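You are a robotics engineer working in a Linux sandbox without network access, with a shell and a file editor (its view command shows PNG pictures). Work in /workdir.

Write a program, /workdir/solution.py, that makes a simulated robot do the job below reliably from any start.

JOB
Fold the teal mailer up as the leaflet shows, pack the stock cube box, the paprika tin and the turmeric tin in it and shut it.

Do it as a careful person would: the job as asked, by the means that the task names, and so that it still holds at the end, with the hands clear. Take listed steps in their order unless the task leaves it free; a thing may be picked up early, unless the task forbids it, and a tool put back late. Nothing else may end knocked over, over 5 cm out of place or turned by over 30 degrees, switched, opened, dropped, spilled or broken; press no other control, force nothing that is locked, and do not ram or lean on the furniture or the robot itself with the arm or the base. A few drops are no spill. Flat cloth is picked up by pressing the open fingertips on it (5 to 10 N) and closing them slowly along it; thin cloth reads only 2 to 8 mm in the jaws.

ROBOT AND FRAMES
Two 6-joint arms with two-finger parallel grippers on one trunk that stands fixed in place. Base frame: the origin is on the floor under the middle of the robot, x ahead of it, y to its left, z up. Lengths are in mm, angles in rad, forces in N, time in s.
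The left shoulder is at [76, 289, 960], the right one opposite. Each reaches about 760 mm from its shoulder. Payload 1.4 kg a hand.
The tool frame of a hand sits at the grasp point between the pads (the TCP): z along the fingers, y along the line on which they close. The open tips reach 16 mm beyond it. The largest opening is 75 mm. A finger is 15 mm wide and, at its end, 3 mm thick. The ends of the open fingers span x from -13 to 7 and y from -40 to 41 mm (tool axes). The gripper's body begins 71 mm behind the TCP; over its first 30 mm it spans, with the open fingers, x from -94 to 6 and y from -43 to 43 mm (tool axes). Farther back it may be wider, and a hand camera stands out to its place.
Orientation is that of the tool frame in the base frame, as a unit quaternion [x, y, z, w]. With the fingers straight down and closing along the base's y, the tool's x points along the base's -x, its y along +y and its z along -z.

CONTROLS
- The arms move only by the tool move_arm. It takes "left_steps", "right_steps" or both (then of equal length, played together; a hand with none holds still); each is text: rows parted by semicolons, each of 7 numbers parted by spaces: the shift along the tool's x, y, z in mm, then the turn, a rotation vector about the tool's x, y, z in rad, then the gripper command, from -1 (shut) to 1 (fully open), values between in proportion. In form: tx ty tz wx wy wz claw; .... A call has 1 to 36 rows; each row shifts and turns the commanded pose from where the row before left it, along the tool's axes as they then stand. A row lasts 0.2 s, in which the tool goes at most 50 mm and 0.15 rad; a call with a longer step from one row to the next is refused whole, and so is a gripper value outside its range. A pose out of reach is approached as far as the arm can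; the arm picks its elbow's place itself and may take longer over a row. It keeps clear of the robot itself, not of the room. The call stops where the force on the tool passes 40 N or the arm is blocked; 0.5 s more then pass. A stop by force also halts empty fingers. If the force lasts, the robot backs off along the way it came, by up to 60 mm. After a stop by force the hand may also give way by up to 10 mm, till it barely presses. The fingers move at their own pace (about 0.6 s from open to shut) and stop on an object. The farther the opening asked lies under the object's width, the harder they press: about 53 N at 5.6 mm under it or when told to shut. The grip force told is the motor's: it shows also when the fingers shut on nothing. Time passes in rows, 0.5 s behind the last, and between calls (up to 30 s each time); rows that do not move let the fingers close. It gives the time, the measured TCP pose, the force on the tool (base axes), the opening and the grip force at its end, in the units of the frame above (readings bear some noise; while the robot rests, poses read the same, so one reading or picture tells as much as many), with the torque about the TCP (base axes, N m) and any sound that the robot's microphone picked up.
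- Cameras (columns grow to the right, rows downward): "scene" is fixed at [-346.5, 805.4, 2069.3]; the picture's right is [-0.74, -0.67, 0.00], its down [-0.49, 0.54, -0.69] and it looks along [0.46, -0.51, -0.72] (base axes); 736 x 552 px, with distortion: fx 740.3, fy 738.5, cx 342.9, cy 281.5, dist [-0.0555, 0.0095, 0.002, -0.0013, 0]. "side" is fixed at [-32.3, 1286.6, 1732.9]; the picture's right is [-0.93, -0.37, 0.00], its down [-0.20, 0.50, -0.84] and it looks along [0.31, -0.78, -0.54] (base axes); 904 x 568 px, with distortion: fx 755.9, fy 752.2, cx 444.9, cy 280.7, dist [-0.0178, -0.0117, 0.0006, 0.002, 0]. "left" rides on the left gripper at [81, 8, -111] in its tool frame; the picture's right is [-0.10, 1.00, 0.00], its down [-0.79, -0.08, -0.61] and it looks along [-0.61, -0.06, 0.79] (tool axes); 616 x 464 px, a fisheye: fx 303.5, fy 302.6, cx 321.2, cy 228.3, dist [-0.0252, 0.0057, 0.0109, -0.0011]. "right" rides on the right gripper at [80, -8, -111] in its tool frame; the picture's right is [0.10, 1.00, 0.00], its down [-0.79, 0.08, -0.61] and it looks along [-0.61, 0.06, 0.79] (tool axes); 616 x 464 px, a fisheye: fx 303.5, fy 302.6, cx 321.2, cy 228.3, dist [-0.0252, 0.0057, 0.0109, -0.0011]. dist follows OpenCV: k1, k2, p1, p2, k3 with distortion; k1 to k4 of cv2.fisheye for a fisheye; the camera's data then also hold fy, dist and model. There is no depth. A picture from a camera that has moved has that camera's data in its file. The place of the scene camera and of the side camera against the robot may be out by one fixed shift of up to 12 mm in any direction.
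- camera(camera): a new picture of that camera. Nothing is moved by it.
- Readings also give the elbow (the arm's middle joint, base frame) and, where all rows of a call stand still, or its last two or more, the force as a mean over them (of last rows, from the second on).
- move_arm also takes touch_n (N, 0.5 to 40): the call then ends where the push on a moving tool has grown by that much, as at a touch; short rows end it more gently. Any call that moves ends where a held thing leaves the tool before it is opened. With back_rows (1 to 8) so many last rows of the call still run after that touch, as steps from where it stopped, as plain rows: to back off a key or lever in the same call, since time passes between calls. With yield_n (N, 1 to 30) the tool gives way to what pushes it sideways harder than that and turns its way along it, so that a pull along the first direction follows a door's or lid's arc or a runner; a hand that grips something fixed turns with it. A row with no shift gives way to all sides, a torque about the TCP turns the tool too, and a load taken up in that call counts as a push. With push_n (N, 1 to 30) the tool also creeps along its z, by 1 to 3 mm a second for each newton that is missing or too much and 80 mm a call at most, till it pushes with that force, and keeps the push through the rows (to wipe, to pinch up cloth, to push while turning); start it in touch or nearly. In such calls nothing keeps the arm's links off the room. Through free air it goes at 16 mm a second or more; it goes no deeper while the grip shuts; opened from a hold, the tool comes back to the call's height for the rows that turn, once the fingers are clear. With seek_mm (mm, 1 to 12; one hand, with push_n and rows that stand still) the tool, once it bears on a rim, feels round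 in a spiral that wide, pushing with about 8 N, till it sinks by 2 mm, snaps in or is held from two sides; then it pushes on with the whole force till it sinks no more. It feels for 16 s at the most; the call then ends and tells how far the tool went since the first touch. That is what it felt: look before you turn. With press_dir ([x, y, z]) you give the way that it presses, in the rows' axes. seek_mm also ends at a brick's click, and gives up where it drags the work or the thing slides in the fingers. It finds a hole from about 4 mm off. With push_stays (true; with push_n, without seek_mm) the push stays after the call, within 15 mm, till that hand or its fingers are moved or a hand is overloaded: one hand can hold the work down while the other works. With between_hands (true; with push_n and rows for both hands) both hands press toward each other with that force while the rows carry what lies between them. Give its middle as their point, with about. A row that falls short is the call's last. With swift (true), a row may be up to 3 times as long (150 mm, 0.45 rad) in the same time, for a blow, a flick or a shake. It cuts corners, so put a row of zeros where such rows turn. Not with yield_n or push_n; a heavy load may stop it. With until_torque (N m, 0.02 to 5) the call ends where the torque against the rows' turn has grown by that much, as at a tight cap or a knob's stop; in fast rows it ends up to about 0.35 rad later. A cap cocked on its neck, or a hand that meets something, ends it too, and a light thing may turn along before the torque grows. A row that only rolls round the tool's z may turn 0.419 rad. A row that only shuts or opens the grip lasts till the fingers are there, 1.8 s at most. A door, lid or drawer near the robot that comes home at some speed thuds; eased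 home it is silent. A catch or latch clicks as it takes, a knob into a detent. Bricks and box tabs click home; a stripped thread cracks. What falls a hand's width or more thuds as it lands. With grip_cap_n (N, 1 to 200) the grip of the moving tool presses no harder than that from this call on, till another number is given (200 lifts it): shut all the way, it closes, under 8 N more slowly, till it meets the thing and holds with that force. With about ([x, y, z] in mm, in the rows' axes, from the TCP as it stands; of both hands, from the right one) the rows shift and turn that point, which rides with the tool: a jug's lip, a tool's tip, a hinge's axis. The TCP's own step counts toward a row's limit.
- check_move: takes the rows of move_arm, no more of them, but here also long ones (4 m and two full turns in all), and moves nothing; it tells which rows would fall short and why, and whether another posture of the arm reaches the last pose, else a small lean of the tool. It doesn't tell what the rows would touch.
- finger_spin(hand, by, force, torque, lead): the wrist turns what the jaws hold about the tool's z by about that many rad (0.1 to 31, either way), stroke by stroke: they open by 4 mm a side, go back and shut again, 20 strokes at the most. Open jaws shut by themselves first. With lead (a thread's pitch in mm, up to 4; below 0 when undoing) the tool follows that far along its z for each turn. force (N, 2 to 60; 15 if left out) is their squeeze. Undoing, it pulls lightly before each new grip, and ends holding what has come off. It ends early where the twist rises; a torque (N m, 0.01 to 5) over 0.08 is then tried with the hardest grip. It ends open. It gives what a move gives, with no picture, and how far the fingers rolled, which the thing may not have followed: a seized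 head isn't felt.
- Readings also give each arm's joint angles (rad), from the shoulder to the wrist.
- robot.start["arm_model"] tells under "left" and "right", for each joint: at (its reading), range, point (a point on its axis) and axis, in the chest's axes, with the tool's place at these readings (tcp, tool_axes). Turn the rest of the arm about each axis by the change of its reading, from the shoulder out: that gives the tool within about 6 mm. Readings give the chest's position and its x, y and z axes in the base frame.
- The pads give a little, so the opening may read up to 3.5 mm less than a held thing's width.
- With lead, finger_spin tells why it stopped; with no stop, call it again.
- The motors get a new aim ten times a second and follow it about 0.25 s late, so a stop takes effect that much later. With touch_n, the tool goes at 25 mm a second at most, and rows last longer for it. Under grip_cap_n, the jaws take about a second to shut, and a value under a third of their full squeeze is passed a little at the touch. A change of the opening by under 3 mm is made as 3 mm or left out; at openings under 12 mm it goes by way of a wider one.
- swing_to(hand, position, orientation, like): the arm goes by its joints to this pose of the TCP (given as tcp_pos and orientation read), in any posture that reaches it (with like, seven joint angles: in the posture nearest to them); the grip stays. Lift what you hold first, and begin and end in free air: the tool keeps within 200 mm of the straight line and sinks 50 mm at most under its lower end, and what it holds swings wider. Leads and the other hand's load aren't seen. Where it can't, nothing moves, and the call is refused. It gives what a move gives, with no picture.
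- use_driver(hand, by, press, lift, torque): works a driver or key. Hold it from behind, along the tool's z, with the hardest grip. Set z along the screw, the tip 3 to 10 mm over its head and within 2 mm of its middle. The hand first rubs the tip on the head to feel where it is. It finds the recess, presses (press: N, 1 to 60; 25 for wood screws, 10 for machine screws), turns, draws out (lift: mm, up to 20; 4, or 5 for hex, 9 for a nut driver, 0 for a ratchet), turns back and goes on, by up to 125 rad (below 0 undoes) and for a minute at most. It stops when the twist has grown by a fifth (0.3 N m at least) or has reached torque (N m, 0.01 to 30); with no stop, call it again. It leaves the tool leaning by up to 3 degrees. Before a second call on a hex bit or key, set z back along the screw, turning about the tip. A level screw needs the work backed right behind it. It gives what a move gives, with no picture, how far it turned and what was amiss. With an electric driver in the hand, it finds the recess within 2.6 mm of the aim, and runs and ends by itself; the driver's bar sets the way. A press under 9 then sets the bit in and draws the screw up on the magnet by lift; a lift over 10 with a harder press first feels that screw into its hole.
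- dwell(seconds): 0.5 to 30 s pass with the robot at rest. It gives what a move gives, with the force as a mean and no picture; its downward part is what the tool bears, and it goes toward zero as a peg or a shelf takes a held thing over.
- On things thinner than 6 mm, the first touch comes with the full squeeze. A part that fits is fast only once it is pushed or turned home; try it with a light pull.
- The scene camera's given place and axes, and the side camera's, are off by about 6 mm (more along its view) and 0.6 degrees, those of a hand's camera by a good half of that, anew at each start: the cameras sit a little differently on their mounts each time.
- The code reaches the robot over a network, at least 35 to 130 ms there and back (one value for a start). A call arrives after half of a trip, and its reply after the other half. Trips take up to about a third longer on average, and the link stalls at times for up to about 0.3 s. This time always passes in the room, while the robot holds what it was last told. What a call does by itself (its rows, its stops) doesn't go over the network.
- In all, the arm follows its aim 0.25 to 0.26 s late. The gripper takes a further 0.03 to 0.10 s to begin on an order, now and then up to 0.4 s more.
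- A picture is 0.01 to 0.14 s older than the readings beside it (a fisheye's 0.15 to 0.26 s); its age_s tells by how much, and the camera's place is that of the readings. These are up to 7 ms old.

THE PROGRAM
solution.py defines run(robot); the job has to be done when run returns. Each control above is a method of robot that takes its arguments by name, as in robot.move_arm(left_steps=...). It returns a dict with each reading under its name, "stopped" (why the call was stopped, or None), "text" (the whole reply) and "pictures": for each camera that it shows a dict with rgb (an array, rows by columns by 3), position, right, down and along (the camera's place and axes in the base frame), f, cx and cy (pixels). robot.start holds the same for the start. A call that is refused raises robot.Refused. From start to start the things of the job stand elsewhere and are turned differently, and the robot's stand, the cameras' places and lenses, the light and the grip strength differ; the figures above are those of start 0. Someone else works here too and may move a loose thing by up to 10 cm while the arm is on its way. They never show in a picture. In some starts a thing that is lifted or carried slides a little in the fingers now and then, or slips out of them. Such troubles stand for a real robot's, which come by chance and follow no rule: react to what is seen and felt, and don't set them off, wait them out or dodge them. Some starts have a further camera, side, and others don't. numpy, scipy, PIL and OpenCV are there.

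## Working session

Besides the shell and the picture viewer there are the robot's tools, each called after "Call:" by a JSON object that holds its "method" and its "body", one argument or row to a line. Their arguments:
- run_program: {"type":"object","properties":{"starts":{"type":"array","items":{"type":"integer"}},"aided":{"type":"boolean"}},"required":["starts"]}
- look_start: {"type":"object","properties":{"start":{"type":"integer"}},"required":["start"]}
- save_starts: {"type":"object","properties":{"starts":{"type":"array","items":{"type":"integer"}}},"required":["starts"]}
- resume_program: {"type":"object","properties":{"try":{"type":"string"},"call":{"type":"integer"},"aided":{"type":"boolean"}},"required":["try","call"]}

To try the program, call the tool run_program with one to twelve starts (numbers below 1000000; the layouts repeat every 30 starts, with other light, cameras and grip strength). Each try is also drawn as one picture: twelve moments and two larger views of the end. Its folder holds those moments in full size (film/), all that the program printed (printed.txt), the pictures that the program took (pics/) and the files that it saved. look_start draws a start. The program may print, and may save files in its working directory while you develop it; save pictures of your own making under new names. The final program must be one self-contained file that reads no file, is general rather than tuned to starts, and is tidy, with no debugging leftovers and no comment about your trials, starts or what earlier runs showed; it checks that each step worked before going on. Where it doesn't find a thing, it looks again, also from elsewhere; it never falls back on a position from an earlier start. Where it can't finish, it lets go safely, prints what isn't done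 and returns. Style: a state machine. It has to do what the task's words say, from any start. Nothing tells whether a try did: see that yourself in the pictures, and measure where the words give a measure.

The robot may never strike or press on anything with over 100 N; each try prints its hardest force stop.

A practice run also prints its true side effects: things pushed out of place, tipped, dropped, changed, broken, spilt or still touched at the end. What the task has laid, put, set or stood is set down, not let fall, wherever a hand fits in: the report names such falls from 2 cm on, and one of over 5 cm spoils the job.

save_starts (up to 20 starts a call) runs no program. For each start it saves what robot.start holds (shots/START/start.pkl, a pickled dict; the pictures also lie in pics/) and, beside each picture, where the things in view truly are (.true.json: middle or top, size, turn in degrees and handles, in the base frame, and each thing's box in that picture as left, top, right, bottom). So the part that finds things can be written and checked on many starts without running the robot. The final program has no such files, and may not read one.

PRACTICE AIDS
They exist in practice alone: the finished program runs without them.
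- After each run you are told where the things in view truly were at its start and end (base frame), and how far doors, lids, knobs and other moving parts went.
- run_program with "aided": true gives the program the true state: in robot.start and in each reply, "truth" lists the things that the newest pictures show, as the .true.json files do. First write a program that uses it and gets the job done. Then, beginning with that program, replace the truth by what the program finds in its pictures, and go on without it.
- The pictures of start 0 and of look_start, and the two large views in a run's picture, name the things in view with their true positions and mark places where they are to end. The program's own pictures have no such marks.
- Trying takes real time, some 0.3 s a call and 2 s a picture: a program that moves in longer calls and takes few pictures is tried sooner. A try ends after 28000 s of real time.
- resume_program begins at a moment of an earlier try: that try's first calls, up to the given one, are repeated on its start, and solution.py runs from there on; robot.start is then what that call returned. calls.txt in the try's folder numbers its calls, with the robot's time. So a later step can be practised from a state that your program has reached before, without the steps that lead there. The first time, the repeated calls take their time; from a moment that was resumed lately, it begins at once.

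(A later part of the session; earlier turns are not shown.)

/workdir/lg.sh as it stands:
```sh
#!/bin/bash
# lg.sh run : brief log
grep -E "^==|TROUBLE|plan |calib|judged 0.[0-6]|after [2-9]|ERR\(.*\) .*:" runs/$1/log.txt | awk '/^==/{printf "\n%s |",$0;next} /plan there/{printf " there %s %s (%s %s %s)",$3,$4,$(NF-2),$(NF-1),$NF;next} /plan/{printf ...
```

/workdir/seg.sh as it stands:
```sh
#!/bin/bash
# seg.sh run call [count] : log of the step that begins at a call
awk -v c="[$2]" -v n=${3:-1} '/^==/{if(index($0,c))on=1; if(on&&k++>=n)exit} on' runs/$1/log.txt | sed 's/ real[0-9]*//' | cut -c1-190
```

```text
truly, at the start (base frame, mm): teal mailer middle [333.0, 170.0, 741.0], turned -85.0 degrees; stock cube box middle [508.0, -29.0, 762.0], turned -1.0 degrees; teal mailer inside top [337.0, 170.0, 743.0], turned -85.0 degrees; paprika tin middle [507.0, -114.0, 762.0], turned -1.0 degrees; turmeric tin middle [506.0, -199.0, 762.0], turned -1.0 degrees; teal mailer front wall middle [245.0, 163.0, 741.0], turned to 0.0 degrees (shut 90.0, open 0.0); teal mailer right outer wall middle [344.0, 43.0, 741.0], turned to -0.0 degrees (shut 90.0, open 0.0); teal mailer right front ear middle [257.0, 42.0, 741.0], turned to -0.0 degrees (shut 90.0, open 0.0); teal mailer back wall middle [421.0, 178.0, 741.0], turned to -0.0 degrees (shut 90.0, open 0.0); teal mailer right wall top middle [346.0, 11.0, 741.0], turned to 0.0 degrees (shut 90.0, open 0.0); teal mailer right back ear middle [429.0, 57.0, 741.0], turned to 0.0 degrees (shut 90.0, open 0.0); teal mailer right inner wall middle [349.0, -21.0, 741.0], turned to 0.0 degrees (shut 90.0, open 0.0); blue lead middle [556.0, -510.0, 743.0]; teal mailer left outer wall middle [322.0, 297.0, 741.0], turned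 to -0.0 degrees (shut 90.0, open 0.0); teal mailer left front ear middle [236.0, 283.0, 741.0], turned to -0.0 degrees (shut 90.0, open 0.0); teal mailer left back ear middle [409.0, 298.0, 741.0], turned to 0.0 degrees (shut 90.0, open 0.0)
truly, at the end (base frame, mm): teal mailer middle [408.0, 138.0, 741.0], turned -79.0 degrees; stock cube box middle [521.0, -53.0, 762.0], turned 0.0 degrees; teal mailer inside top [412.0, 138.0, 743.0], turned -79.0 degrees; paprika tin middle [520.0, -138.0, 762.0], turned -1.0 degrees; turmeric tin middle [519.0, -222.0, 762.0], turned -1.0 degrees; teal mailer left lid wing middle [443.0, 255.0, 858.0], turned to -2.6 degrees (shut 90.0, open 0.0); teal mailer left wall top middle [389.0, 231.0, 800.0], turned to 80.7 degrees (shut 90.0, open 0.0); teal mailer left outer wall middle [389.0, 234.0, 771.0], turned to 89.6 degrees (shut 90.0, open 0.0); teal mailer left inner wall middle [390.0, 227.0, 772.0], turned to 98.5 degrees (shut 90.0, open 0.0); teal mailer tuck flap middle [438.0, 144.0, 924.0], turned to 65.0 degrees (shut 90.0, open 0.0); red lead middle [556.0, -360.0, 743.0]; teal mailer front wall middle [350.0, 126.0, 770.0], turned to 89.5 degrees (shut 90.0, open 0.0); teal mailer lid middle [463.0, 149.0, 857.0], turned to 1.1 degrees (shut 90.0, open 0.0); blue lead middle [556.0, -510.0, 743.0]; teal mailer back wall middle [465.0, 149.0, 771.0], turned to 90.9 degrees (shut 90.0, open 0.0); goods board middle [521.0, -138.0, 746.0], turned -1.0 degrees
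truly, parts that move: teal mailer front wall turns from 90 (shut) to 0 (open) degrees: 0 at the start, 0 to 160 on the way, 89.5 at the end; teal mailer right outer wall turns from 90 (shut) to 0 (open) degrees: -0 at the start, -0 to 90.5 on the way, 89.5 at the end; teal mailer right front ear turns from 90 (shut) to 0 (open) degrees: -0 at the start, -70.1 to 144.9 on the way, 89.5 at the end; teal mailer back wall turns from 90 (shut) to 0 (open) degrees: -0 at the start, -0.1 to 156.8 on the way, 90.9 at the end; teal mailer right wall top turns from 90 (shut) to 0 (open) degrees: 0 at the start, 0 to 98.2 on the way, 84 at the end; teal mailer right back ear turns from 90 (shut) to 0 (open) degrees: 0 at the start, -33.7 to 145.4 on the way, 89.5 at the end; teal mailer right inner wall turns from 90 (shut) to 0 (open) degrees: 0 at the start, -0.1 to 110.4 on the way, 95.3 at the end; teal mailer left outer wall turns from 90 (shut) to 0 (open) degrees: -0 at the start, -3.6 to 90.4 on the way, 89.6 at the end
SHORT ['left hand out of reach, approached as far as the arm can: row 3 (row 3: joint 3 at its end (1 is at the shoulder); short by 4.0 mm and 0.017 rad)']
Not done: fold the right wing, and all that follows it. Last trouble: no clear way for the left hand.
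{'raise the back wall': 3, 'set the back wall': 3, 'turn the left front ear in': 2, 'fold the right wing': 3} shifts 15 mishaps 8 end at fold the right wing (426.4,110.5,8.7) F=88 B=92 flap=64 eLF=85 eRF=85 eLB=85 eRB=84 oL=90 oR=89 tL=79 tR=79 iL=101 iR=101 wL=-4 wR=21

start 107: the program ran to its end; ended at 1607 s after 805 calls; force stops 0; side effects: none; picture: runs/099_start107/film.png
truly, at the start (base frame, mm): teal mailer middle [449.0, 5.0, 741.0], turned -86.0 degrees; stock cube box middle [659.0, -268.0, 762.0], turned -54.0 degrees; teal mailer inside top [453.0, 5.0, 743.0], turned -86.0 degrees; paprika tin middle [590.0, -317.0, 762.0], turned -54.0 degrees; turmeric tin middle [521.0, -367.0, 762.0], turned -54.0 degrees; teal mailer front wall middle [362.0, -1.0, 741.0], turned to -0.0 degrees (shut 90.0, open 0.0); teal mailer left front ear middle [355.0, 120.0, 741.0], turned to -0.0 degrees (shut 90.0, open 0.0); teal mailer left outer wall middle [441.0, 132.0, 741.0], turned to -0.0 degrees (shut 90.0, open 0.0); teal mailer right front ear middle [371.0, -121.0, 741.0], turned to -0.0 degrees (shut 90.0, open 0.0); teal mailer left wall top middle [438.0, 165.0, 741.0], turned to 0.0 degrees (shut 90.0, open 0.0); teal mailer left inner wall middle [436.0, 196.0, 741.0], turned to 0.0 degrees (shut 90.0, open 0.0); teal mailer right outer wall middle [458.0, -122.0, 741.0], turned to -0.0 degrees (shut 90.0, open 0.0); teal mailer back wall middle [537.0, 11.0, 741.0], turned to -0.0 degrees (shut 90.0, open 0.0); teal mailer left back ear middle [528.0, 132.0, 741.0], turned to 0.0 degrees (shut 90.0, open 0.0); teal mailer right wall top middle [460.0, -154.0, 741.0], turned to 0.0 degrees (shut 90.0, open 0.0);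 teal mailer right inner wall middle [462.0, -186.0, 741.0], turned to 0.0 degrees (shut 90.0, open 0.0)
truly, at the end (base frame, mm): teal mailer right wall top middle [393.0, -120.0, 800.0], turned to 82.2 degrees (shut 90.0, open 0.0); teal mailer left wall top middle [436.0, 66.0, 800.0], turned to 87.0 degrees (shut 90.0, open 0.0); teal mailer right lid wing middle [396.0, -110.0, 776.0], turned to 94.5 degrees (shut 90.0, open 0.0); teal mailer lid middle [415.0, -27.0, 797.0], turned to 91.3 degrees (shut 90.0, open 0.0); teal mailer right inner wall middle [394.0, -116.0, 772.0], turned to 97.0 degrees (shut 90.0, open 0.0); teal mailer right outer wall middle [393.0, -123.0, 771.0], turned to 89.6 degrees (shut 90.0, open 0.0); teal mailer left lid wing middle [434.0, 56.0, 776.0], turned to 96.6 degrees (shut 90.0, open 0.0); teal mailer left inner wall middle [435.0, 62.0, 771.0], turned to 92.3 degrees (shut 90.0, open 0.0); teal mailer left outer wall middle [436.0, 69.0, 771.0], turned to 89.5 degrees (shut 90.0, open 0.0); teal mailer front wall middle [357.0, -14.0, 770.0], turned to 89.5 degrees (shut 90.0, open 0.0); teal mailer tuck flap middle [360.0, -14.0, 769.0], turned to 88.2 degrees (shut 90.0, open 0.0); teal mailer back wall middle [472.0, -40.0, 771.0], turned to 91.0 degrees (shut 90.0, open 0.0); goods board middle [590.0, -317.0, 746.0], turned -54.0 degrees
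truly, parts that move: teal mailer front wall turns from 90 (shut) to 0 (open) degrees: -0 at the start, -0 to 161.6 on the way, 89.5 at the end; teal mailer left front ear turns from 90 (shut) to 0 (open) degrees: -0 at the start, -75 to 144.5 on the way, 89.5 at the end; teal mailer left outer wall turns from 90 (shut) to 0 (open) degrees: -0 at the start, -1.2 to 90.5 on the way, 89.5 at the end; teal mailer right front ear turns from 90 (shut) to 0 (open) degrees: -0 at the start, -75 to 148.6 on the way, 89.5 at the end; teal mailer left wall top turns from 90 (shut) to 0 (open) degrees: 0 at the start, 0 to 98.7 on the way, 87 at the end; teal mailer left inner wall turns from 90 (shut) to 0 (open) degrees: 0 at the start, 0 to 109.5 on the way, 92.3 at the end; teal mailer right outer wall turns from 90 (shut) to 0 (open) degrees: -0 at the start, -0 to 90.5 on the way, 89.6 at the end; teal mailer back wall turns from 90 (shut) to 0 (open) degrees: -0 at the start, -0 to 155.3 on the way, 91 at the end
{'lift the left wing': 3, 'turn the left front ear in': 2} shifts 5 mishaps 0 end at None (415.8,-21.3,-12.1) F=89 B=91 lid=91 flap=84 eLF=85 eRF=87 eLB=83 eRB=87 oL=90 oR=89 tL=79 tR=79 iL=101 iR=101 wL=74 wR=72

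start 109: the program ran to its end; ended at 1538 s after 754 calls; force stops 0; side effects: none; picture: runs/099_start109/film.png
truly, at the start (base frame, mm): teal mailer middle [397.0, 197.0, 741.0], turned -73.0 degrees; stock cube box middle [417.0, -284.0, 762.0], turned 174.0 degrees; teal mailer inside top [401.0, 198.0, 743.0], turned -73.0 degrees; paprika tin middle [426.0, -200.0, 762.0], turned 174.0 degrees; turmeric tin middle [435.0, -115.0, 762.0], turned 174.0 degrees; teal mailer front wall middle [313.0, 171.0, 741.0], turned to 0.0 degrees (shut 90.0, open 0.0); teal mailer right front ear middle [349.0, 56.0, 741.0], turned to -0.0 degrees (shut 90.0, open 0.0); goods board middle [426.0, -200.0, 746.0], turned 174.0 degrees; teal mailer right outer wall middle [434.0, 75.0, 741.0], turned to -0.0 degrees (shut 90.0, open 0.0); teal mailer right wall top middle [444.0, 44.0, 741.0], turned to 0.0 degrees (shut 90.0, open 0.0); teal mailer left front ear middle [279.0, 287.0, 741.0], turned to -0.0 degrees (shut 90.0, open 0.0); teal mailer right inner wall middle [453.0, 13.0, 741.0], turned to 0.0 degrees (shut 90.0, open 0.0); teal mailer back wall middle [482.0, 222.0, 741.0], turned to -0.0 degrees (shut 90.0, open 0.0); teal mailer left outer wall middle [360.0, 319.0, 741.0], turned to -0.0 degrees (shut 90.0, open 0.0); teal mailer right back ear middle [515.0, 106.0, 741.0], turned to 0.0 degrees (shut 90.0, open 0.0); teal mailer left wall top middle [351.0, 350.0, 741.0], turned to 0.0 degrees (shut 90.0, open 0.0)
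truly, at the end (base frame, mm): teal mailer middle [409.0, 60.0, 741.0], turned -89.0 degrees; stock cube box middle [432.0, 57.0, 753.0], turned 94.0 degrees; teal mailer inside top [413.0, 60.0, 743.0], turned -89.0 degrees; paprika tin middle [426.0, -200.0, 762.0], turned 174.0 degrees; turmeric tin middle [435.0, -115.0, 762.0], turned 174.0 degrees; teal mailer tuck flap middle [441.0, 60.0, 925.0], turned to 62.2 degrees (shut 90.0, open 0.0); teal mailer left lid wing middle [443.0, 142.0, 857.0], turned to 102.8 degrees (shut 90.0, open 0.0); teal mailer right lid wing middle [446.0, -22.0, 857.0], turned to 102.6 degrees (shut 90.0, open 0.0); teal mailer lid middle [465.0, 60.0, 857.0], turned to 1.1 degrees (shut 90.0, open 0.0); teal mailer left wall top middle [408.0, 155.0, 800.0], turned to 80.5 degrees (shut 90.0, open 0.0); teal mailer right wall top middle [411.0, -36.0, 800.0], turned to 81.2 degrees (shut 90.0, open 0.0); teal mailer left inner wall middle [408.0, 151.0, 772.0], turned to 98.7 degrees (shut 90.0, open 0.0); teal mailer left outer wall middle [408.0, 158.0, 771.0], turned to 89.6 degrees (shut 90.0, open 0.0); teal mailer right inner wall middle [411.0, -32.0, 772.0], turned to 98.0 degrees (shut 90.0, open 0.0); teal mailer right outer wall middle [411.0, -39.0, 771.0], turned to 89.6 degrees (shut 90.0, open 0.0); teal mailer front wall middle [350.0, 59.0, 770.0], turned to 89.3 degrees (shut 90.0, open 0.0)
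truly, parts that move: teal mailer front wall turns from 90 (shut) to 0 (open) degrees: 0 at the start, 0 to 160.5 on the way, 89.3 at the end; teal mailer right front ear turns from 90 (shut) to 0 (open) degrees: -0 at the start, -71.8 to 148.9 on the way, 89.5 at the end; teal mailer right outer wall turns from 90 (shut) to 0 (open) degrees: -0 at the start, -0 to 90.5 on the way, 89.6 at the end; teal mailer right wall top turns from 90 (shut) to 0 (open) degrees: 0 at the start, 0 to 97.8 on the way, 81.2 at the end; teal mailer left front ear turns from 90 (shut) to 0 (open) degrees: -0 at the start, -71.8 to 151.2 on the way, 89.5 at the end; teal mailer right inner wall turns from 90 (shut) to 0 (open) degrees: 0 at the start, 0 to 110.3 on the way, 98 at the end; teal mailer back wall turns from 90 (shut) to 0 (open) degrees: -0 at the start, -0 to 155.6 on the way, 90.9 at the end; teal mailer left outer wall turns from 90 (shut) to 0 (open) degrees: -0 at the start, -2.8 to 90.4 on the way, 89.6 at the end
{'turn the left front ear in': 2, 'pack the stock cube box': 2, 'pack the paprika tin': 4} shifts 8 mishaps 5 end at pack the paprika tin (408.0,59.3,0.5) F=88 B=91 lid=1 flap=61 eLF=89 eRF=87 eLB=81 eRB=82 oL=90 oR=89 tL=79 tR=79 iL=101 iR=101 wL=103 wR=102

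start 99: the program ran to its end; ended at 2007 s after 998 calls; force stops 0; side effects: none; picture: runs/099_start99/film.png
truly, at the start (base frame, mm): teal mailer middle [472.0, 160.0, 741.0], turned -84.0 degrees; stock cube box middle [548.0, -142.0, 762.0], turned 93.0 degrees; teal mailer inside top [476.0, 160.0, 743.0], turned -84.0 degrees; paprika tin middle [633.0, -138.0, 762.0], turned 93.0 degrees; turmeric tin middle [718.0, -133.0, 762.0], turned 93.0 degrees; teal mailer front wall middle [385.0, 151.0, 741.0], turned to 0.0 degrees (shut 90.0, open 0.0); teal mailer left front ear middle [374.0, 271.0, 741.0], turned to -0.0 degrees (shut 90.0, open 0.0); teal mailer right front ear middle [399.0, 30.0, 741.0], turned to -0.0 degrees (shut 90.0, open 0.0); teal mailer left outer wall middle [459.0, 287.0, 741.0], turned to -0.0 degrees (shut 90.0, open 0.0); teal mailer left wall top middle [456.0, 319.0, 741.0], turned to 0.0 degrees (shut 90.0, open 0.0); teal mailer right outer wall middle [486.0, 33.0, 741.0], turned to -0.0 degrees (shut 90.0, open 0.0); teal mailer left inner wall middle [452.0, 351.0, 741.0], turned to 0.0 degrees (shut 90.0, open 0.0); teal mailer back wall middle [560.0, 169.0, 741.0], turned to -0.0 degrees (shut 90.0, open 0.0); teal mailer right wall top middle [489.0, 1.0, 741.0], turned to 0.0 degrees (shut 90.0, open 0.0); teal mailer left back ear middle [546.0, 289.0, 741.0], turned to 0.0 degrees (shut 90.0, open 0.0); teal mailer right inner wall middle [493.0, -31.0, 741.0], turned to 0.0 degrees (shut 90.0, open 0.0)
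truly, at the end (base frame, mm): teal mailer middle [432.0, 115.0, 741.0], turned -88.0 degrees; stock cube box middle [458.0, 113.0, 753.0], turned 93.0 degrees; teal mailer inside top [436.0, 115.0, 743.0], turned -88.0 degrees; paprika tin middle [417.0, 83.0, 753.0], turned 78.0 degrees; turmeric tin middle [696.0, -113.0, 762.0], turned 93.0 degrees; teal mailer tuck flap middle [473.0, 116.0, 930.0], turned to 51.3 degrees (shut 90.0, open 0.0); teal mailer right lid wing middle [473.0, 34.0, 859.0], turned to 103.4 degrees (shut 90.0, open 0.0); teal mailer left lid wing middle [468.0, 198.0, 859.0], turned to 102.5 degrees (shut 90.0, open 0.0); teal mailer lid middle [491.0, 117.0, 857.0], turned to -1.4 degrees (shut 90.0, open 0.0); teal mailer right wall top middle [435.0, 19.0, 800.0], turned to 86.2 degrees (shut 90.0, open 0.0); teal mailer left wall top middle [429.0, 210.0, 800.0], turned to 82.8 degrees (shut 90.0, open 0.0); teal mailer right inner wall middle [435.0, 23.0, 771.0], turned to 93.1 degrees (shut 90.0, open 0.0); teal mailer right outer wall middle [435.0, 16.0, 771.0], turned to 89.5 degrees (shut 90.0, open 0.0); teal mailer left inner wall middle [429.0, 206.0, 772.0], turned to 96.4 degrees (shut 90.0, open 0.0); teal mailer left outer wall middle [429.0, 213.0, 771.0], turned to 89.6 degrees (shut 90.0, open 0.0); teal mailer front wall middle [372.0, 113.0, 770.0], turned to 89.3 degrees (shut 90.0, open 0.0)
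truly, parts that move: teal mailer front wall turns from 90 (shut) to 0 (open) degrees: 0 at the start, 0 to 161.5 on the way, 89.3 at the end; teal mailer left front ear turns from 90 (shut) to 0 (open) degrees: -0 at the start, -74.8 to 143.2 on the way, 89.5 at the end; teal mailer right front ear turns from 90 (shut) to 0 (open) degrees: -0 at the start, -74.8 to 149 on the way, 89.5 at the end; teal mailer left outer wall turns from 90 (shut) to 0 (open) degrees: -0 at the start, -2.4 to 90.4 on the way, 89.6 at the end; teal mailer left wall top turns from 90 (shut) to 0 (open) degrees: 0 at the start, 0 to 98.5 on the way, 82.8 at the end; teal mailer right outer wall turns from 90 (shut) to 0 (open) degrees: -0 at the start, -0.2 to 90.4 on the way, 89.5 at the end; teal mailer left inner wall turns from 90 (shut) to 0 (open) degrees: 0 at the start, 0 to 110.3 on the way, 96.4 at the end; teal mailer back wall turns from 90 (shut) to 0 (open) degrees: -0 at the start, -0 to 156.7 on the way, 90.3 at the end
{'lift the left wing': 2, 'turn the left front ear in': 3, 'roll the right side in': 4, 'fold the right wing': 2, 'pack the turmeric tin': 4} shifts 9 mishaps 4 end at pack the turmeric tin (425.2,107.1,0.4) F=88 B=90 flap=50 eLF=82 eRF=89 eLB=85 eRB=84 oL=90 oR=89 tL=79 tR=79 iL=101 iR=101 wL=102 wR=102
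```

```bash
cd /workdir; for s in 94 98 118; do echo "#### $s"; ./lg.sh 099_start$s; done
```

```text
#### 94
   calibrated [498.1 276.4 -4 ] [3 3 3 3 1 2 3 3 4 3 2 2 3 3 2 3 2 3 1 1] M(502,274,-5)
lift left wing [58] t88 | 431422.6 m-168.7 there 1.2 m6.4 (404 203 3) 1.1 m10.4   calibrated [427.1 222.8 0.1] [2 2 4 5 2 1 4 1 3 3 3 2 2 2 1 2 6 2 1 3]
lift left wing [127] t211 | 0.9 m5.1 0.1 m8.5
raise back wall [145] t247 | 0.7 m5.6
set back wall [178] t305 | 3.5 m2.1
crease front wall [210] t368 | 0.5 m6.9
set front wall [230] t421 | 142.6 m-7.7 there 3.4 m6.7 (404 165 -21) 0.2 m9.3
set front wall [245] t462 | 1.8 m5.2
turn left back ear in [279] t526 | 16.8 m0.0 there 15.7 m2.0 (398 205 -3)
turn left front ear in [309] t595 | 3.0 m3.2
turn left front ear in [339] t645 | 3.8 m-1.0 there 3.9 m2.8 (399 156 -20) 0.2 m17.8
turn left front ear in [353] t674 | 9.9 m1.7 there 4.7 m2.3 (400 157 -21) 1.9 m10.7
turn left front ear in [367] t701 | 4.7 m1.8
turn right back ear in [395] t750 | 10.0 m2.7 there 5.2 m5.0 (393 201 -0) 0.2 m16.0
turn right back ear in [409] t791 | 7.4 m3.4 there 8.6 m3.7 (393 196 -0)
turn right front ear in [437] t858 | 10.9 m2.5 there 4.8 m3.5 (454 209 -11) 0.0 m16.0
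turn right front ear in [451] t893 | 10.4 m0.1 there 6.8 m2.3 (430 203 -11)
crease right side [481] t957 | 60460.5 m-151.0 there 1.7 m8.3 (400 201 20) 0.2 m10.2
crease right side [495] t990 | 0.3 m7.1
roll right side in [515] t1033 | 14.7 m-1.8 there 19.7 m0.8 (393 125 -23) ERR(-0,-0,-0) eRF:84/90 eRB:81/90
flatten left wing [554] t1095 | 3.5 m5.2 ERR(1,-2,-0) eRF:84/90 eRB:81/90
crease left side [580] t1151 | 86575.1 m-174.7 there 0.3 m10.6 (394 85 -4) 0.0 m19.7 ERR(1,-2,-0) eRF:84/90 eRB:81/90
crease left side [595] t1191 | 0.7 m10.8 ERR(0,-2,-0) eRF:84/90 eRB:81/90
roll left side in [615] t1235 | 9.5 m3.2 there 9.1 m3.0 (420 99 -1) ERR(0,-1,0) eRF:84/90 eLB:85/90 eRB:81/90
fold flap [654] t1300 | 0.7 m7.0 ERR(0,-1,-0) eRF:84/90 eLB:85/90 eRB:81/90
fold right wing [685] t1362 | 18225.8 m-105.7 there 11.3 m0.0 (392 77 5) 0.2 m19.7 ERR(0,-1,-0) eRF:84/90 eLB:85/90 eRB:81/90
fold right wing [701] t1409 | 5.3 m1.2   TROUBLE no clear way for the left hand ERR(0,1,0) eRF:84/90 eLB:85/90 eRB:81/90
fold left wing [731] t1484 | 12.4 m1.6 there 10.4 m2.3 (404 75 17) ERR(0,-1,0) eRF:84/90 eLB:85/90 eRB:81/90
pack turmeric tin [760] t1554 | 7.2 m-1.3 there 3.7 m2.1 (420 97 -0) ERR(0,0,-0) eRF:84/90 eLB:85/90 eRB:81/90
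fold right wing [785] t1595 | 8.2 m3.6 there 4.3 m2.3 (438 91 11)   TROUBLE no clear way for the left hand ERR(-1,-2,-0) eRF:84/90 eLB:85/90 eRB:81/90
pack paprika tin [794] t1635 | 12.0 m-0.5 there 3.7 m1.9 (420 100 -0) 1.7 m12.8 ERR(1,-0,0) eRF:84/90 eLB:85/90 eRB:81/90
pack paprika tin [810] t1673 | 3.2 m2.9 ERR(1,-1,-0) eRF:84/90 eLB:85/90 eRB:81/90
pack stock cube box [835] t1714 | 8.0 m-2.2 there 6.5 m-1.4 (423 89 1) ERR(1,0,-0) eRF:84/90 eLB:85/90 eRB:81/90   TROUBLE the right hand cannot reach [524 -85 965] ERR(-1,0,0) eRF:84/90 eLB:85/90 eRB:81/90   TROUBLE the right han

#### 98
   TROUBLE mailer has moved M(376,186,-9)   calibrated [371.3 191.2 -7.8] [2 3 2 2 2 2 5 2 3 5 2 3 2 2 2 2 3 3 1 2]
lift left wing [120] t198 | 0.4 m6.4 0.0 m15.0
raise back wall [138] t235 | 0.4 m6.5
set back wall [172] t296 | 13.2 m0.8 there 1.8 m3.9 (459 140 21) 1.0 m11.5
set back wall [192] t334 | 182.6 m4.1 there 2.0 m2.4 (459 140 21) 27.4 m11.4
set back wall [212] t368 | 71.2 m4.1   TROUBLE the left hand has run into the card   TROUBLE right hand out of reach, approached as far as the arm can: row 20 (row 20: joint 4 at its end (1 is at the shoulder); short by 9.0 mm and
set back wall [230] t408 | 118.2 m4.3 there 2.0 m2.7 (459 140 21) 17.3 m12.8
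set back wall [250] t441 | 0.6 m4.4   TROUBLE the left hand has run into the card   TROUBLE right hand out of reach, approached as far as the arm can: row 13 (row 13: the arm would meet the other arm; short by 15.0 mm and 0.087 ra
set back wall [270] t481 | 1.2 m4.7   TROUBLE the left hand has run into the card   TROUBLE right hand out of reach, approached as far as the arm can: row 20 (row 20: joint 4 at its end (1 is at the shoulder); short by 6.0 mm and 
set back wall [288] t522 | 71.7 m4.4 there 2.0 m2.8 (459 140 21) 10.5 m11.6
set back wall [308] t554 | 0.6 m4.4 ERR(1,-0,1) eRB:-30/0
crease front wall [339] t620 | 265.5 m-27.4 there 2.4 m2.3 (407 180 -12) 1.3 m9.3
crease front wall [354] t659 | 1.5 m4.7
set front wall [374] t709 | 4.7 m4.4
turn left back ear in [407] t770 | 12.6 m-2.2 there 14.1 m1.8 (427 178 -0)
turn left front ear in [435] t834 | 4.6 m2.2
turn left front ear in [465] t884 | 2.9 m-0.3
turn right back ear in [492] t932 | 4.7 m6.0 there 10.0 m1.3 (430 177 -18)
turn right front ear in [520] t995 | 9.9 m0.5 there 2.1 m2.5 (421 178 1) 2.5 m9.5
turn right front ear in [534] t1025 | 3.1 m1.9
crease right side [563] t1075 | 39.4 m-3.8 there 0.8 m10.5 (400 179 10) 0.7 m6.2
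crease right side [580] t1117 | 0.3 m9.7
roll right side in [600] t1161 | 8.2 m0.5 there 5.8 m5.0 (477 142 14) ERR(1,-0,-0) oR:28/10 tR:10/44 iR:35/0
turn left front ear in [642] t1231 | 1.5 m5.0 ERR(1,-1,-0) tR:13/44 iR:32/0
roll right side in [665] t1275 | 2.4 m6.4 ERR(1,-1,-0) tR:24/63 iR:41/1
roll right side in [703] t1329 | 14.6 m-6.5 there 5.8 m-6.3 (459 131 12) 0.0 m10.4 ERR(1,-1,-0) tR:27/63 iR:38/1
roll right side in [720] t1378 | 9.4 m-7.0 there 7.6 m-6.9 (435 130 19) ERR(1,1,-1) tR:58/40 iR:54/70
roll right side in [768] t1453 | 0.8 m8.6   TROUBLE the mailer has moved

#### 118
   calibrated [352.7 146.2 2.1] [1 2 3 3 2 2 2 1 2 3 119 1 3 2 2 2 3 4 4] M(333,170,5)
lift left wing [70] t116 | 4.0 m4.4 3.0 m14.2
raise back wall [88] t156 | 4.2 m0.2   TROUBLE the left hand cannot reach [332 272 843]   judged 0.64 M(284,116,33) B=57 lid=8 wL=17 ERR(-0,-0,-0) eLF:-30/1
set back wall [118] t202 | 433.3 m-14.5 there 7.1 m1.1 (464 227 24) 33.7 m6.5   TROUBLE the mailer has moved   judged 0.65 ERR(1,1,0) eLF:-34/1
set back wall [131] t242 | 430.9 m-14.5 there 3.9 m5.5 (466 229 16) 26.7 m8.4
raise back wall [151] t284 | 24.6 m13.0 there 2.8 m4.3 (361 148 6) 4.9 m10.7
raise back wall [171] t318 | 781.6 m-5.2 there 2.3 m7.0 (357 145 7) 117.3 m11.1
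raise back wall [191] t349 | 3.4 m0.1   TROUBLE left hand out of reach, approached as far as the arm can: row 3 (row 3: joint 3 at its end (1 is at the shoulder); short by 4.0 mm and 0.017 rad) B=104 lid=18 wL=19   judged 0.69 M(2
set back wall [214] t390 | 472.9 m-22.2   TROUBLE there is no room for the hands   judged 0.62 ERR(1,1,0) eLF:-60/1
set back wall [220] t403 | 384.6 m-14.8 there 14.3 m2.2 (376 38 -22) 4.3 m10.5
raise back wall [240] t450 | 2.6 m9.7
set back wall [271] t510 | 57.5 m-7.3   TROUBLE there is no room for the hands
set back wall [277] t519 | 49.8 m-6.1 there 14.8 m-1.4 (418 167 -12) 0.6 m12.4
set back wall [297] t563 | 31.4 m1.2
crease front wall [329] t636 | 9.8 m2.4 there 2.0 m7.1 (411 82 -24) 5.0 m16.0
crease front wall [343] t668 | 1.1 m4.1
set front wall [363] t721 | 11.8 m-3.0 there 6.3 m4.5 (435 117 -33) 0.3 m17.6
set front wall [377] t764 | 2.0 m5.3
turn left back ear in [410] t831 | 20.5 m-4.0 there 2.1 m4.2 (379 150 -1) 0.4 m15.9
turn left back ear in [424] t866 | 1.2 m6.2
turn left front ear in [452] t918 | 3.5 m-0.0
turn left front ear in [482] t973 | 119.7 m4.3 there 2.5 m2.8 (388 157 -4) 34.9 m16.0
turn left front ear in [496] t1004 | 4.8 m1.5
turn right back ear in [523] t1055 | 4.5 m1.2
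turn right front ear in [551] t1108 | 1.9 m4.2
crease right side [581] t1162 | 1166.5 m-27.5 there 0.9 m7.9 (371 69 1) 0.3 m16.0
crease right side [595] t1192 | 0.1 m11.8
roll right side in [615] t1238 | 4.9 m6.2 ERR(2,-1,-0) eRF:85/90 eRB:84/90 tR:79/84 iR:101/95
flatten left wing [655] t1297 | 2.4 m7.0 ERR(1,-1,-0) eRF:85/90 eRB:84/90 tR:79/84 iR:101/95
crease left side [680] t1352 | 1.6 m6.8 ERR(1,-1,-0) eRF:85/90 eRB:84/90 tR:79/84 iR:101/95
roll left side in [700] t1398 | 21.7 m-3.0 there 0.4 m7.8 (429 126 -1) 1.5 m10.1 ERR(1,0,0) eRF:85/90 eRB:84/90 tR:79/84 iR:101/95
roll left side in [716] t1437 | 0.2 m9.4 ERR(1,0,0) eLF:85/90 eRF:85/90 eLB:85/90 eRB:84/90 tR:79/84 iR:101/95
fold flap [756] t1497 | 1.1 m9.4 ERR(1,1,0) eLF:85/90 eRF:85/90 eLB:85/90 eRB:84/90 tR:79/84 iR:101/95
fold right wing [789] t1552 | 5695.4 m-65.0 there 75.9 m-10.4 (379 107 15) 0.0 m10.9 ERR(1,-0,-0) eLF:85/90 eRF:85/90 eLB:85/90 eRB:84/90 tR:79/84 iR:101/95
fold right wing [804] t1597 | 26.2 m-3.6 there 6.6 m0.4 (381 -10 -3) 0.8 m13.5 ERR(0,1,0) eLF:85/90 eRF:85/90 eLB:85/90 eRB:84/90 tR:79/84 iR:101/95
fold right wing [819] t1645 | 10.0 m-0.5   TROUBLE no clear way for the left hand M(381,31,10) lid=2 flap=66   judged 0.66 wR=22 flap=65 ERR(0,-1,0) eLF:85/90 eRF:85/90 eLB:85/90 eRB:84/90 tR:79/84 iR:101/95
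fold right wing [850] t1720 | 644.5 m6.1 there 3.6 m1.5 (430 111 8) 195.7 m19.7   judged 0.66 M(408,138,11) flap=65 ERR(1,1,0) eLF:85/90 eRF:85/90 eLB:85/90 eRB:84/90 tR:79/84 iR:101/95
fold right wing [865] t1764 | 1.7 m4.7   TROUBLE no clear way for the left hand   judged 0.69 ERR(-0,1,0) eLF:85/90 eRF:85/90 eLB:85/90 eRB:84/90 tR:79/84 iR:101/95
fold right wing [873] t1799 | 4.4 m5.6   TROUBLE no clear way for the left hand
```

```bash
cd /workdir; for s in 108 109 99; do echo "#### $s"; ./lg.sh 099_start$s; done
```

```text
#### 108
   calibrated [375.4 208.7 -15.1] [2 2 4 2 6 2 2 1 3 3 2 3 2 1 3 1 1 2 4 1] M(374,206,-15)
lift left wing [70] t112 | 3.1 m4.1 0.6 m13.9
lift left wing [87] t144 | 2.1 m5.1 0.2 m13.6
raise back wall [105] t181 | 2.1 m4.1
set back wall [141] t241 | 40.5 m-2.4 there 3.8 m3.5 (460 194 2) 0.2 m10.8
set back wall [161] t274 | 6.3 m1.4 there 1.7 m6.7 (467 185 13) 0.2 m10.5   judged 0.69 M(455,187,742,3) lid=8
set back wall [181] t312 | 3.7 m3.9
crease front wall [213] t376 | 15.1 m6.1 there 2.7 m3.2 (441 200 -5) 4.2 m14.9
crease front wall [228] t416 | 1.7 m3.0
set front wall [248] t463 | 87.8 m-4.7 there 3.0 m8.1 (443 198 -20) 0.7 m6.8
set front wall [263] t511 | 2.8 m6.7
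turn left back ear in [296] t571 | 31.5 m0.2 there 15.1 m1.9 (470 145 23) 346.2 m-18.5 4.0 m7.5
turn left back ear in [316] t620 | 316.2 m6.2 there 9.8 m3.4 (435 213 11) 91.4 m12.8
turn left back ear in [332] t674 | 6.2 m7.3
turn left front ear in [360] t727 | 4.3 m1.8   TROUBLE the right hand cannot reach [465 174 760]   TROUBLE right hand out of reach, approached as far as the arm can: row 7 (row 7: the arm can't take that pose from this posture; sh
turn left front ear in [392] t782 | 4.7 m3.8
turn right back ear in [419] t830 | 3.6 m7.9
turn right front ear in [447] t879 | 3.7 m4.0
crease right side [476] t930 | 106546.6 m-178.3 there 1.3 m11.1 (443 185 19) 15664.6 m-106.7 1.9 m8.7
crease right side [496] t965 | 4.9 m1.7
roll right side in [518] t1022 | 4.0 m2.7 ERR(2,1,-0) eRF:83/90 eRB:84/90
flatten left wing [559] t1078 | 16.2 m0.3 there 0.6 m9.2 (390 136 2) 0.2 m7.9 ERR(1,-1,-0) eRF:83/90 eRB:84/90
flatten left wing [576] t1119 | 0.4 m9.9 ERR(1,-0,-0) eRF:83/90 eRB:84/90
crease left side [602] t1177 | 1.1 m8.3 ERR(2,-2,-0) eRF:83/90 eRB:84/90
roll left side in [622] t1223 | 11.8 m-3.7 there 9.0 m3.1 (424 87 -4) ERR(1,-0,-0) eLF:83/90 eRF:83/90 eLB:84/90 eRB:84/90
fold flap [662] t1290 | 0.2 m8.1 ERR(1,0,-0) eLF:83/90 eRF:83/90 eLB:84/90 eRB:84/90
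fold right wing [696] t1356 | 2591.7 m-55.4 there 13.1 m-2.9 (447 80 1) 0.1 m19.6 ERR(1,-1,-0) eLF:83/90 eRF:83/90 eLB:84/90 eRB:84/90
fold right wing [711] t1398 | 9.3 m0.6 there 4.0 m1.5 (395 89 4) 0.1 m19.7 ERR(0,-1,-0) eLF:83/90 eRF:83/90 eLB:84/90 eRB:84/90
fold right wing [727] t1443 | 3.8 m2.2 ERR(1,1,-0) eLF:83/90 eRF:83/90 eLB:84/90 eRB:84/90
fold left wing [757] t1506 | 2.3 m4.7 ERR(2,-2,-0) eLF:83/90 eRF:83/90 eLB:84/90 eRB:84/90
pack turmeric tin [786] t1570 | 8.8 m-3.1 there 2.8 m2.5 (425 97 -0) 0.0 m10.9 ERR(1,0,-0) eLF:83/90 eRF:83/90 eLB:84/90 eRB:84/90
pack turmeric tin [802] t1608 | 2.9 m2.5 ERR(1,-0,-0) eLF:83/90 eRF:83/90 eLB:84/90 eRB:84/90
pack paprika tin [823] t1644 | 4.2 m1.6 ERR(2,-1,-0) eLF:83/90 eRF:83/90 eLB:84/90 eRB:84/90
fold right wing [844] t1680 | 70.1 m-9.0 there 4.1 m5.3 (451 129 7) 0.1 m8.8 ERR(1,0,-0) eLF:83/90 eRF:83/90 eLB:84/90 eRB:84/90
fold right wing [858] t1713 | 31.1 m0.3 ERR(1,0,-0) eLF:83/90 eRF:83/90 eLB:84/90 eRB:84/90
pack stock cube box [885] t1770 | 4.3 m-2.4 ERR(1,0,-0) eLF:83/90 eRF:83/90 eLB:84/90 eRB:84/90
tuck flap in [915] t1812 | 9.5 m2.0 there 1.4 m7.3 (385 87 -2) 0.3 m7.7 ERR(1,-1,-0) eLF:83/90 eRF:83/90 eLB:84/90 eRB:84/90
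tuck flap in [930] t1854 | 1.8 m6.5   judged 0.48 M(399,86,-2) F=90 iL=97 lid=42 flap=68 ERR(0,1,-0) F:96/90 eLF:83/90 eRF:83/90 eLB:84/90 eRB:84/90 wR:87/103
tuck flap in [963] t1903 | 2.7 m7.3   judged 0.51 M(403,82,-1) lid=53 flap=62 ERR(0,-0,0) eLF:83/90 eRF:83/90 eLB:84/90 eRB:84/90 wR:93/103
tuck flap in [996] t1968 | 2.0 m7.2   judged 0.49 M(406,81,-2) lid=54 flap=60 ERR(1,0,-0) eLF:83/90 eRF:83/90 eLB:84/90 eRB:84/90 wR:95/103
tuck flap in [1028] t2028 | 1.8 m7.2   judged 0.51 M(410,81,-3) lid=54 flap=60 ERR(1,-0,0) eLF:83/90 eRF:83/90 eLB:84/90 eRB:84/90 iL:101/97 wR:95/103
tuck flap in [1060] t2087 |

#### 109
   calibrated [396.5 196.9 16.6] [3 2 2 1 2 1 1 2 3 3 2 1 3 2 3 3 1 5 4] M(397,197,17)
lift left wing [58] t94 | 0.5 m6.1 0.0 m14.3
raise back wall [75] t126 | 0.6 m5.4
set back wall [108] t191 | 6.8 m3.5 there 1.4 m5.9 (457 177 14) 0.1 m10.9   judged 0.67 M(453,182,742,14)
set back wall [128] t226 | 1.1 m5.4 ERR(-1,0,0) eRB:-31/0
crease front wall [160] t295 | 1.0 m6.4
set front wall [180] t351 | 202.8 m-10.0 there 3.7 m6.8 (436 181 -16) 2.6 m0.3
set front wall [195] t397 | 4.1 m6.6
turn left back ear in [228] t461 | 15.2 m1.2 there 5.2 m3.1 (371 181 -3) 0.0 m15.9
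turn left back ear in [242] t502 | 3.4 m4.7
turn left front ear in [270] t560 | 4.5 m2.3 ERR(-1,-0,0) eLF:1/7
turn left front ear in [300] t616 | 76.7 m0.8 there 3.7 m2.6 (372 168 -17) 21.8 m15.9 ERR(-1,0,0) eLF:2/7
turn left front ear in [314] t647 | 4.3 m1.2
turn right back ear in [342] t701 | 5.6 m0.7
turn right front ear in [370] t758 | 7.3 m1.1 there 3.1 m4.3 (419 172 21) 0.9 m5.0
turn right front ear in [384] t796 | 2.3 m1.3
crease right side [413] t848 | 0.2 m7.7
roll right side in [433] t893 | 2.6 m6.5 ERR(1,1,-0) eRB:82/90
flatten left wing [473] t954 | 6.2 m3.4 there 4.7 m0.2 (415 58 -0) ERR(-0,0,-0) eRB:82/90
crease left side [498] t1011 | 174414.4 m-196.3 there 3.9 m-2.4 (401 65 -6) 0.0 m10.5 ERR(-1,-0,0) eRB:82/90
crease left side [514] t1053 | 0.2 m10.3 ERR(-0,-0,-0) eRB:82/90
roll left side in [534] t1100 | 6.3 m1.2 ERR(0,-0,0) eLB:81/90 eRB:82/90
fold flap [573] t1159 | 0.1 m9.1 ERR(0,-1,0) eLB:81/90 eRB:82/90
fold right wing [607] t1227 | 1393.6 m-51.3 there 9.8 m0.5 (388 103 11) 0.0 m16.8 ERR(-1,1,0) eLB:81/90 eRB:82/90
fold right wing [623] t1273 | 17.8 m-4.5 there 6.3 m-2.7 (409 59 1) 0.0 m15.7 ERR(-1,-0,0) eLB:81/90 eRB:82/90
fold right wing [639] t1319 | 5.3 m1.3 ERR(1,1,0) eLB:81/90 eRB:82/90
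fold left wing [668] t1382 | 4.4 m4.8 ERR(0,-0,0) eLB:81/90 eRB:82/90
pack stock cube box [697] t1444 | 6.2 m1.4   TROUBLE the stock cube box has moved ERR(0,-1,-0) eLB:81/90 eRB:82/90
pack stock cube box [706] t1464 | 6.5 m1.2 ERR(1,-0,-0) eLB:81/90 eRB:82/90
pack paprika tin [730] t1508 |   TROUBLE there is no room in the mailer for the paprika tin ERR(-0,-0,-0) eLB:81/90 eRB:82/90
pack paprika tin [736] t1515 |   TROUBLE there is no room in the mailer for the paprika tin ERR(-1,1,-0) eLB:81/90 eRB:82/90
pack paprika tin [742] t1523 |   TROUBLE there is no room in the mailer for the paprika tin ERR(-1,0,0) eLB:81/90 eRB:82/90
pack paprika tin [748] t1530 |   TROUBLE there is no room in the mailer for the paprika tin ERR(0,-0,-0) eLB:81/90 eRB:82/90
pack paprika tin [754] t1537 |

#### 99
   calibrated [467.7 151.3 4.5] [2 1 4 3 2 3 4 2 3 4 8 3 1 3 3 2 2] M(472,160,6)
lift left wing [58] t89 | 0.4 m5.7 0.9 m9.6
lift left wing [75] t121 | 0.4 m5.7 0.9 m9.3
raise back wall [93] t156 | 0.6 m6.1
set back wall [128] t217 | 0.5 m6.2
crease front wall [160] t284 | 0.8 m6.6
set front wall [180] t335 | 551.5 m-13.8 there 3.6 m6.0 (405 87 -4) 0.2 m19.7
set front wall [195] t377 | 4.4 m5.4
turn left back ear in [228] t445 | 6.3 m1.3
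turn left front ear in [256] t502 | 3.3 m-0.7
turn left front ear in [287] t561 | 1.8 m3.3
turn right back ear in [315] t614 | 5.6 m4.1
turn right front ear in [344] t670 | 14.2 m1.5 there 7.9 m3.2 (408 32 -2) 0.3 m12.2
turn right front ear in [358] t706 | 18.4 m0.8 there 13.1 m2.2 (394 34 5)
crease right side [388] t766 | 0.9 m10.9
roll right side in [408] t816 | 13.2 m2.3 there 7.1 m3.9 (386 15 5) 3.1 m6.0
roll right side in [424] t859 | 10.3 m2.3 there 9.5 m2.9 (399 76 -4) ERR(-2,0,-0) oR:27/7 tR:6/34 iR:35/0
turn left front ear in [466] t930 | 16.7 m4.3 there 1.0 m4.8 (415 79 -1) 4.5 m11.1 ERR(-1,-0,-1) tR:8/42 iR:34/0
turn left front ear in [481] t966 | 2.0 m3.9 ERR(-1,-0,-0) tR:8/42 iR:34/0
roll right side in [504] t1014 | 11.1 m-3.9 there 5.5 m3.7 (392 32 7) 0.9 m8.6 ERR(-1,0,-0) tR:9/42 iR:31/0
roll right side in [521] t1061 | 19.1 m1.2 there 5.2 m4.8 (421 59 -18) 5.2 m15.9 ERR(-1,-1,-0) tR:8/42 iR:33/0
roll right side in [535] t1099 | 3.5 m5.7 ERR(-2,-2,-0) tR:5/34 iR:28/0
roll right side in [574] t1157 | 4.5 m5.0 ERR(-4,-0,-0) tR:27/79 iR:56/2
roll right side in [613] t1215 | 48.6 m-1.4 there 6.8 m4.2 (429 85 -3) 0.5 m10.7 ERR(-3,-0,-0) tR:30/79 iR:52/2
roll right side in [628] t1252 | 8.6 m3.0 there 6.7 m3.9 (411 66 -1) ERR(-3,0,0) eRB:84/90 tR:79/85 iR:101/94
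flatten left wing [666] t1315 | 5.1 m-0.0 ERR(-2,-1,0) eRB:84/90 tR:79/85 iR:101/94
crease left side [692] t1377 | 0.6 m9.2 ERR(-2,-0,-0) eRB:84/90 tR:79/85 iR:101/94
roll left side in [712] t1423 | 2.4 m5.9 ERR(-1,-1,-1) eLF:82/90 eLB:85/90 eRB:84/90 tR:79/85 iL:101/97 iR:101/94
fold flap [755] t1489 | 1.1 m1.3 ERR(-1,-0,-0) eLF:82/90 eLB:85/90 eRB:84/90 tR:79/85 iL:101/97 iR:101/94
fold right wing [785] t1546 | 430.0 m-33.1 there 11.7 m1.8 (396 28 -1) 0.0 m19.7 ERR(-1,0,-0) eLF:82/90 eLB:85/90 eRB:84/90 tR:79/86 iL:101/97 iR:101/94
fold right wing [800] t1592 | 16.5 m-1.3 there 23.7 m-3.5 (380 20 4) ERR(-2,1,-0) eLF:82/90 eLB:85/90 eRB:84/90 tR:79/86 iL:101/96 iR:101/94
fold left wing [830] t1664 | 0.6 m5.5 ERR(-2,-1,-0) eLF:82/90 eLB:85/90 eRB:84/90 tR:79/86 iL:101/96 iR:101/93
pack stock cube box [859] t1724 | 4.9 m2.1 ERR(-2,-0,-0) eLF:82/90 eLB:85/90 eRB:84/90 tR:79/86 iL:101/96 iR:101/93
pack paprika tin [889] t1768 | 5.0 m1.3 ERR(-3,-0,-0) eLF:82/90 eLB:85/90 eRB:84/90 tR:79/86 iL:101/96 iR:101/93
fold right wing [914] t1808 | 14.7 m-1.2 there 17.9 m-0.3 (425 98 9) ERR(-2,-0,-0) eLF:82/90 eLB:85/90 eRB:84/90 tR:79/86 iL:101/96 iR:101/93
pack turmeric tin [939] t1870 | 5.3 m1.4   TROUBLE the turmeric tin has moved ERR(-2,0,-0) eLF:82/90 eLB:85/90 eRB:84/90 tR:79/86 iL:101/96 iR:101/93
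pack turmeric tin [950] t1892 | 5.4 m1.3   TROUBLE the turmeric tin has moved ERR(-2,0,-0) eLF:82/90 eLB:85/90 eRB:84/90 tR:79/86 iL:101/96 iR:101/93
pack turmeric tin [961] t1914 | 5.6 m1.2   TROUBLE the turmeric tin is not under the hand ERR(-2,0,-0) eLF:82/90 eLB:85/90 eRB:84/90 tR:79/86 iL:101/96 iR:101/93
pack turmeric tin [972] t1937 | 5.4 m1.7   TROUBLE the turmeric tin is not under the hand   judged 0.49 ERR(-2,1,-0) flap:39/63 eLF:82/90 eLB:85/90 eRB:84/90 tR:79/86 iL:101/96 iR:101/93
fold flap [983] t1959 | 11.2 m1.8 there 4.2 m1.4 (436 108 1) 0.0 m19.7 ERR(-2,-0,-0) eLF:82/90 eLB:85/90 eRB:84/90 tR:79/86 iL:101/96 iR:101/93
pack turmeric tin [998] t2007 |
```

```bash
cd /workdir; for s in 103 106 107; do echo "#### $s"; ./lg.sh 099_start$s | grep -E "TROUBLE|judged|tuck|lid" | sed 's/ERR([^)]*)//g; s/ e[LR][FB]:[0-9]*\/90//g'; done; grep -h "edge" runs/099_*/log.txt; ./seg.sh 099_start94 309 2; ./seg.sh 099_start107 0; grep -n "^== turn the left front" runs/099_start107/log.txt
```

```text
#### 103
set back wall [132] t229 | 45.6 m-4.2 there 3.2 m5.2 (442 241 18) 3.4 m0.1   TROUBLE the right hand cannot reach [485 109 760]
raise back wall [199] t364 | 1.1 m5.4   TROUBLE stopped in row 9 (right hand): the arm was blocked (hand on something outside); the commanded pose is now the measured one M(456,254,8) B=49
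set front wall [280] t564 | 1.6 m6.6   TROUBLE right hand out of reach, approached as far as the arm can: row 8 (row 8: the arm can't take that pose from this posture; short by 8.0 mm and 0.0 rad) M(405,190,-29) B=89
crease left side [660] t1382 | 1470430.6 m-336.8 there 0.5 m10.0 (394 119 -8) 0.0 m10.8   judged 0.69 M(401,112,-9) 
fold right wing [787] t1648 | 1.3 m6.8   TROUBLE no clear way for the left hand 
fold left wing [818] t1725 | 15.8 m0.7 there 11.0 m0.6 (414 112 14)   judged 0.65 wL=103 
pack turmeric tin [849] t1796 | 5.0 m0.9   judged 0.68 M(383,104,9) wR=98 
pack paprika tin [879] t1843 | 7.0 m0.7 there 3.0 m2.3 (415 122 -3) 0.0 m10.9   judged 0.67 M(421,113,-4) flap=62 
tuck flap in [951] t1975 | 3.9 m5.8   judged 0.68  wL:74/96
#### 106
fold right wing [636] t1307 | 4.4 m-1.2   TROUBLE no clear way for the left hand tR=82 
pack stock cube box [772] t1576 | 1.5 m2.4   TROUBLE a finger has landed on the stock cube box 
pack stock cube box [791] t1603 | 1.3 m3.3   TROUBLE stopped in row 5 (right hand): the force on the tool passed its limit at 40 N (the readings are from after the stop); the commanded pose is now the measured one  eLB:
tuck flap in [831] t1669 | 4.3 m4.7  wL:73/97 wR:75/95
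#### 107
tuck flap in [776] t1548 | 2.9 m3.9  tL:79/87 iL:101/92 wL:74/97 wR:72/94
  edge 192.0
  edge 340.0
  edge 344.0
  edge 252.0
  edge 271.5088317830567
  edge 224.0
  edge 348.0
  edge 248.0
  edge 336.0
== turn the left front ear in [309] t595
  plan 3.0 m3.2 49 31 21 44 21 24 0 37 80 -4 -23
  confirmed 0.79 [-0.2 1.2 0.2]
  entered 1.9
  1.0 lag[0 -6 -1] P[1 1 -0] H16 s0 F=100 eLF=-28
  2.0 lag[-5 0 -1] P[2 0 -0] H16 s1 eLF=-12
  3.0 lag[-2 3 -1] P[2 0 -0] H15 s1 eLF=-2
  4.0 lag[2 4 -0] P[1 0 -1] H15 s1 eLF=11
  5.0 lag[8 4 0] P[2 -1 -1] H15 s2 M(412,163,-25) F=99 eLF=12 eLB=85
  5.9 lag[6 4 -1] P[3 -1 -0] H14 s5 M(419,161,-30) eLF=14
  6.9 lag[4 4 -1] P[3 -1 -0] H14 s8 M(426,158,-34)
  7.9 lag[7 0 0] P[3 -2 -1] H15 s10 M(429,155,-37)
  8.9 lag[6 -9 1] P[2 -3 -1] H16 s9 M(430,155,742,-38)
  9.6 lag[6 6 1] P[2 -4 -0] H15 s10 M(432,152,-40)
  10.6 lag[3 1 0] P[1 -4 -0] H15 s11 M(432,152,742,-40) F=101 eLF=13
  11.0 lag[1 0 0] P[1 -3 -0] H15 s10 F=102
  held F=103
  judged 0.84 M(433,152,-41) F=96 eLF=2
  SEEN (430.6,153.2,-40.1) F=97 B=86 flap=3 eLF=2 eRF=-40 eLB=86 eRB=-34 wL=23 ERR(-1,-0,0) 
== turn the left front ear in [339] t645
  plan 3.8 m-1.0 41 43 17 39 27 23 -2 37 80 -2 -18
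  plan there 3.9 m2.8 48 27 20 43 21 24 -1 39 83 -2 -22 399 156 -20
  plan 0.2 m17.8 39 25 6 -5
  confirmed 0.83 [0 0.1 0.2]
  took w2.5 M(433,151,-41) B=85
  carried M(406,149,745,-21,t2) B=86
  judged 0.85 M(406,149,-21)
  SEEN (405.2,150.3,-19.9) F=96 B=89 lid=-1 flap=1 eRF=-41 eLB=86 eRB=-34 oL=1 wL=22 ERR(-0,-0,0) 
140:== turn the left front ear in [287] t591 real1065
161:== turn the left front ear in [319] t649 real1178
```

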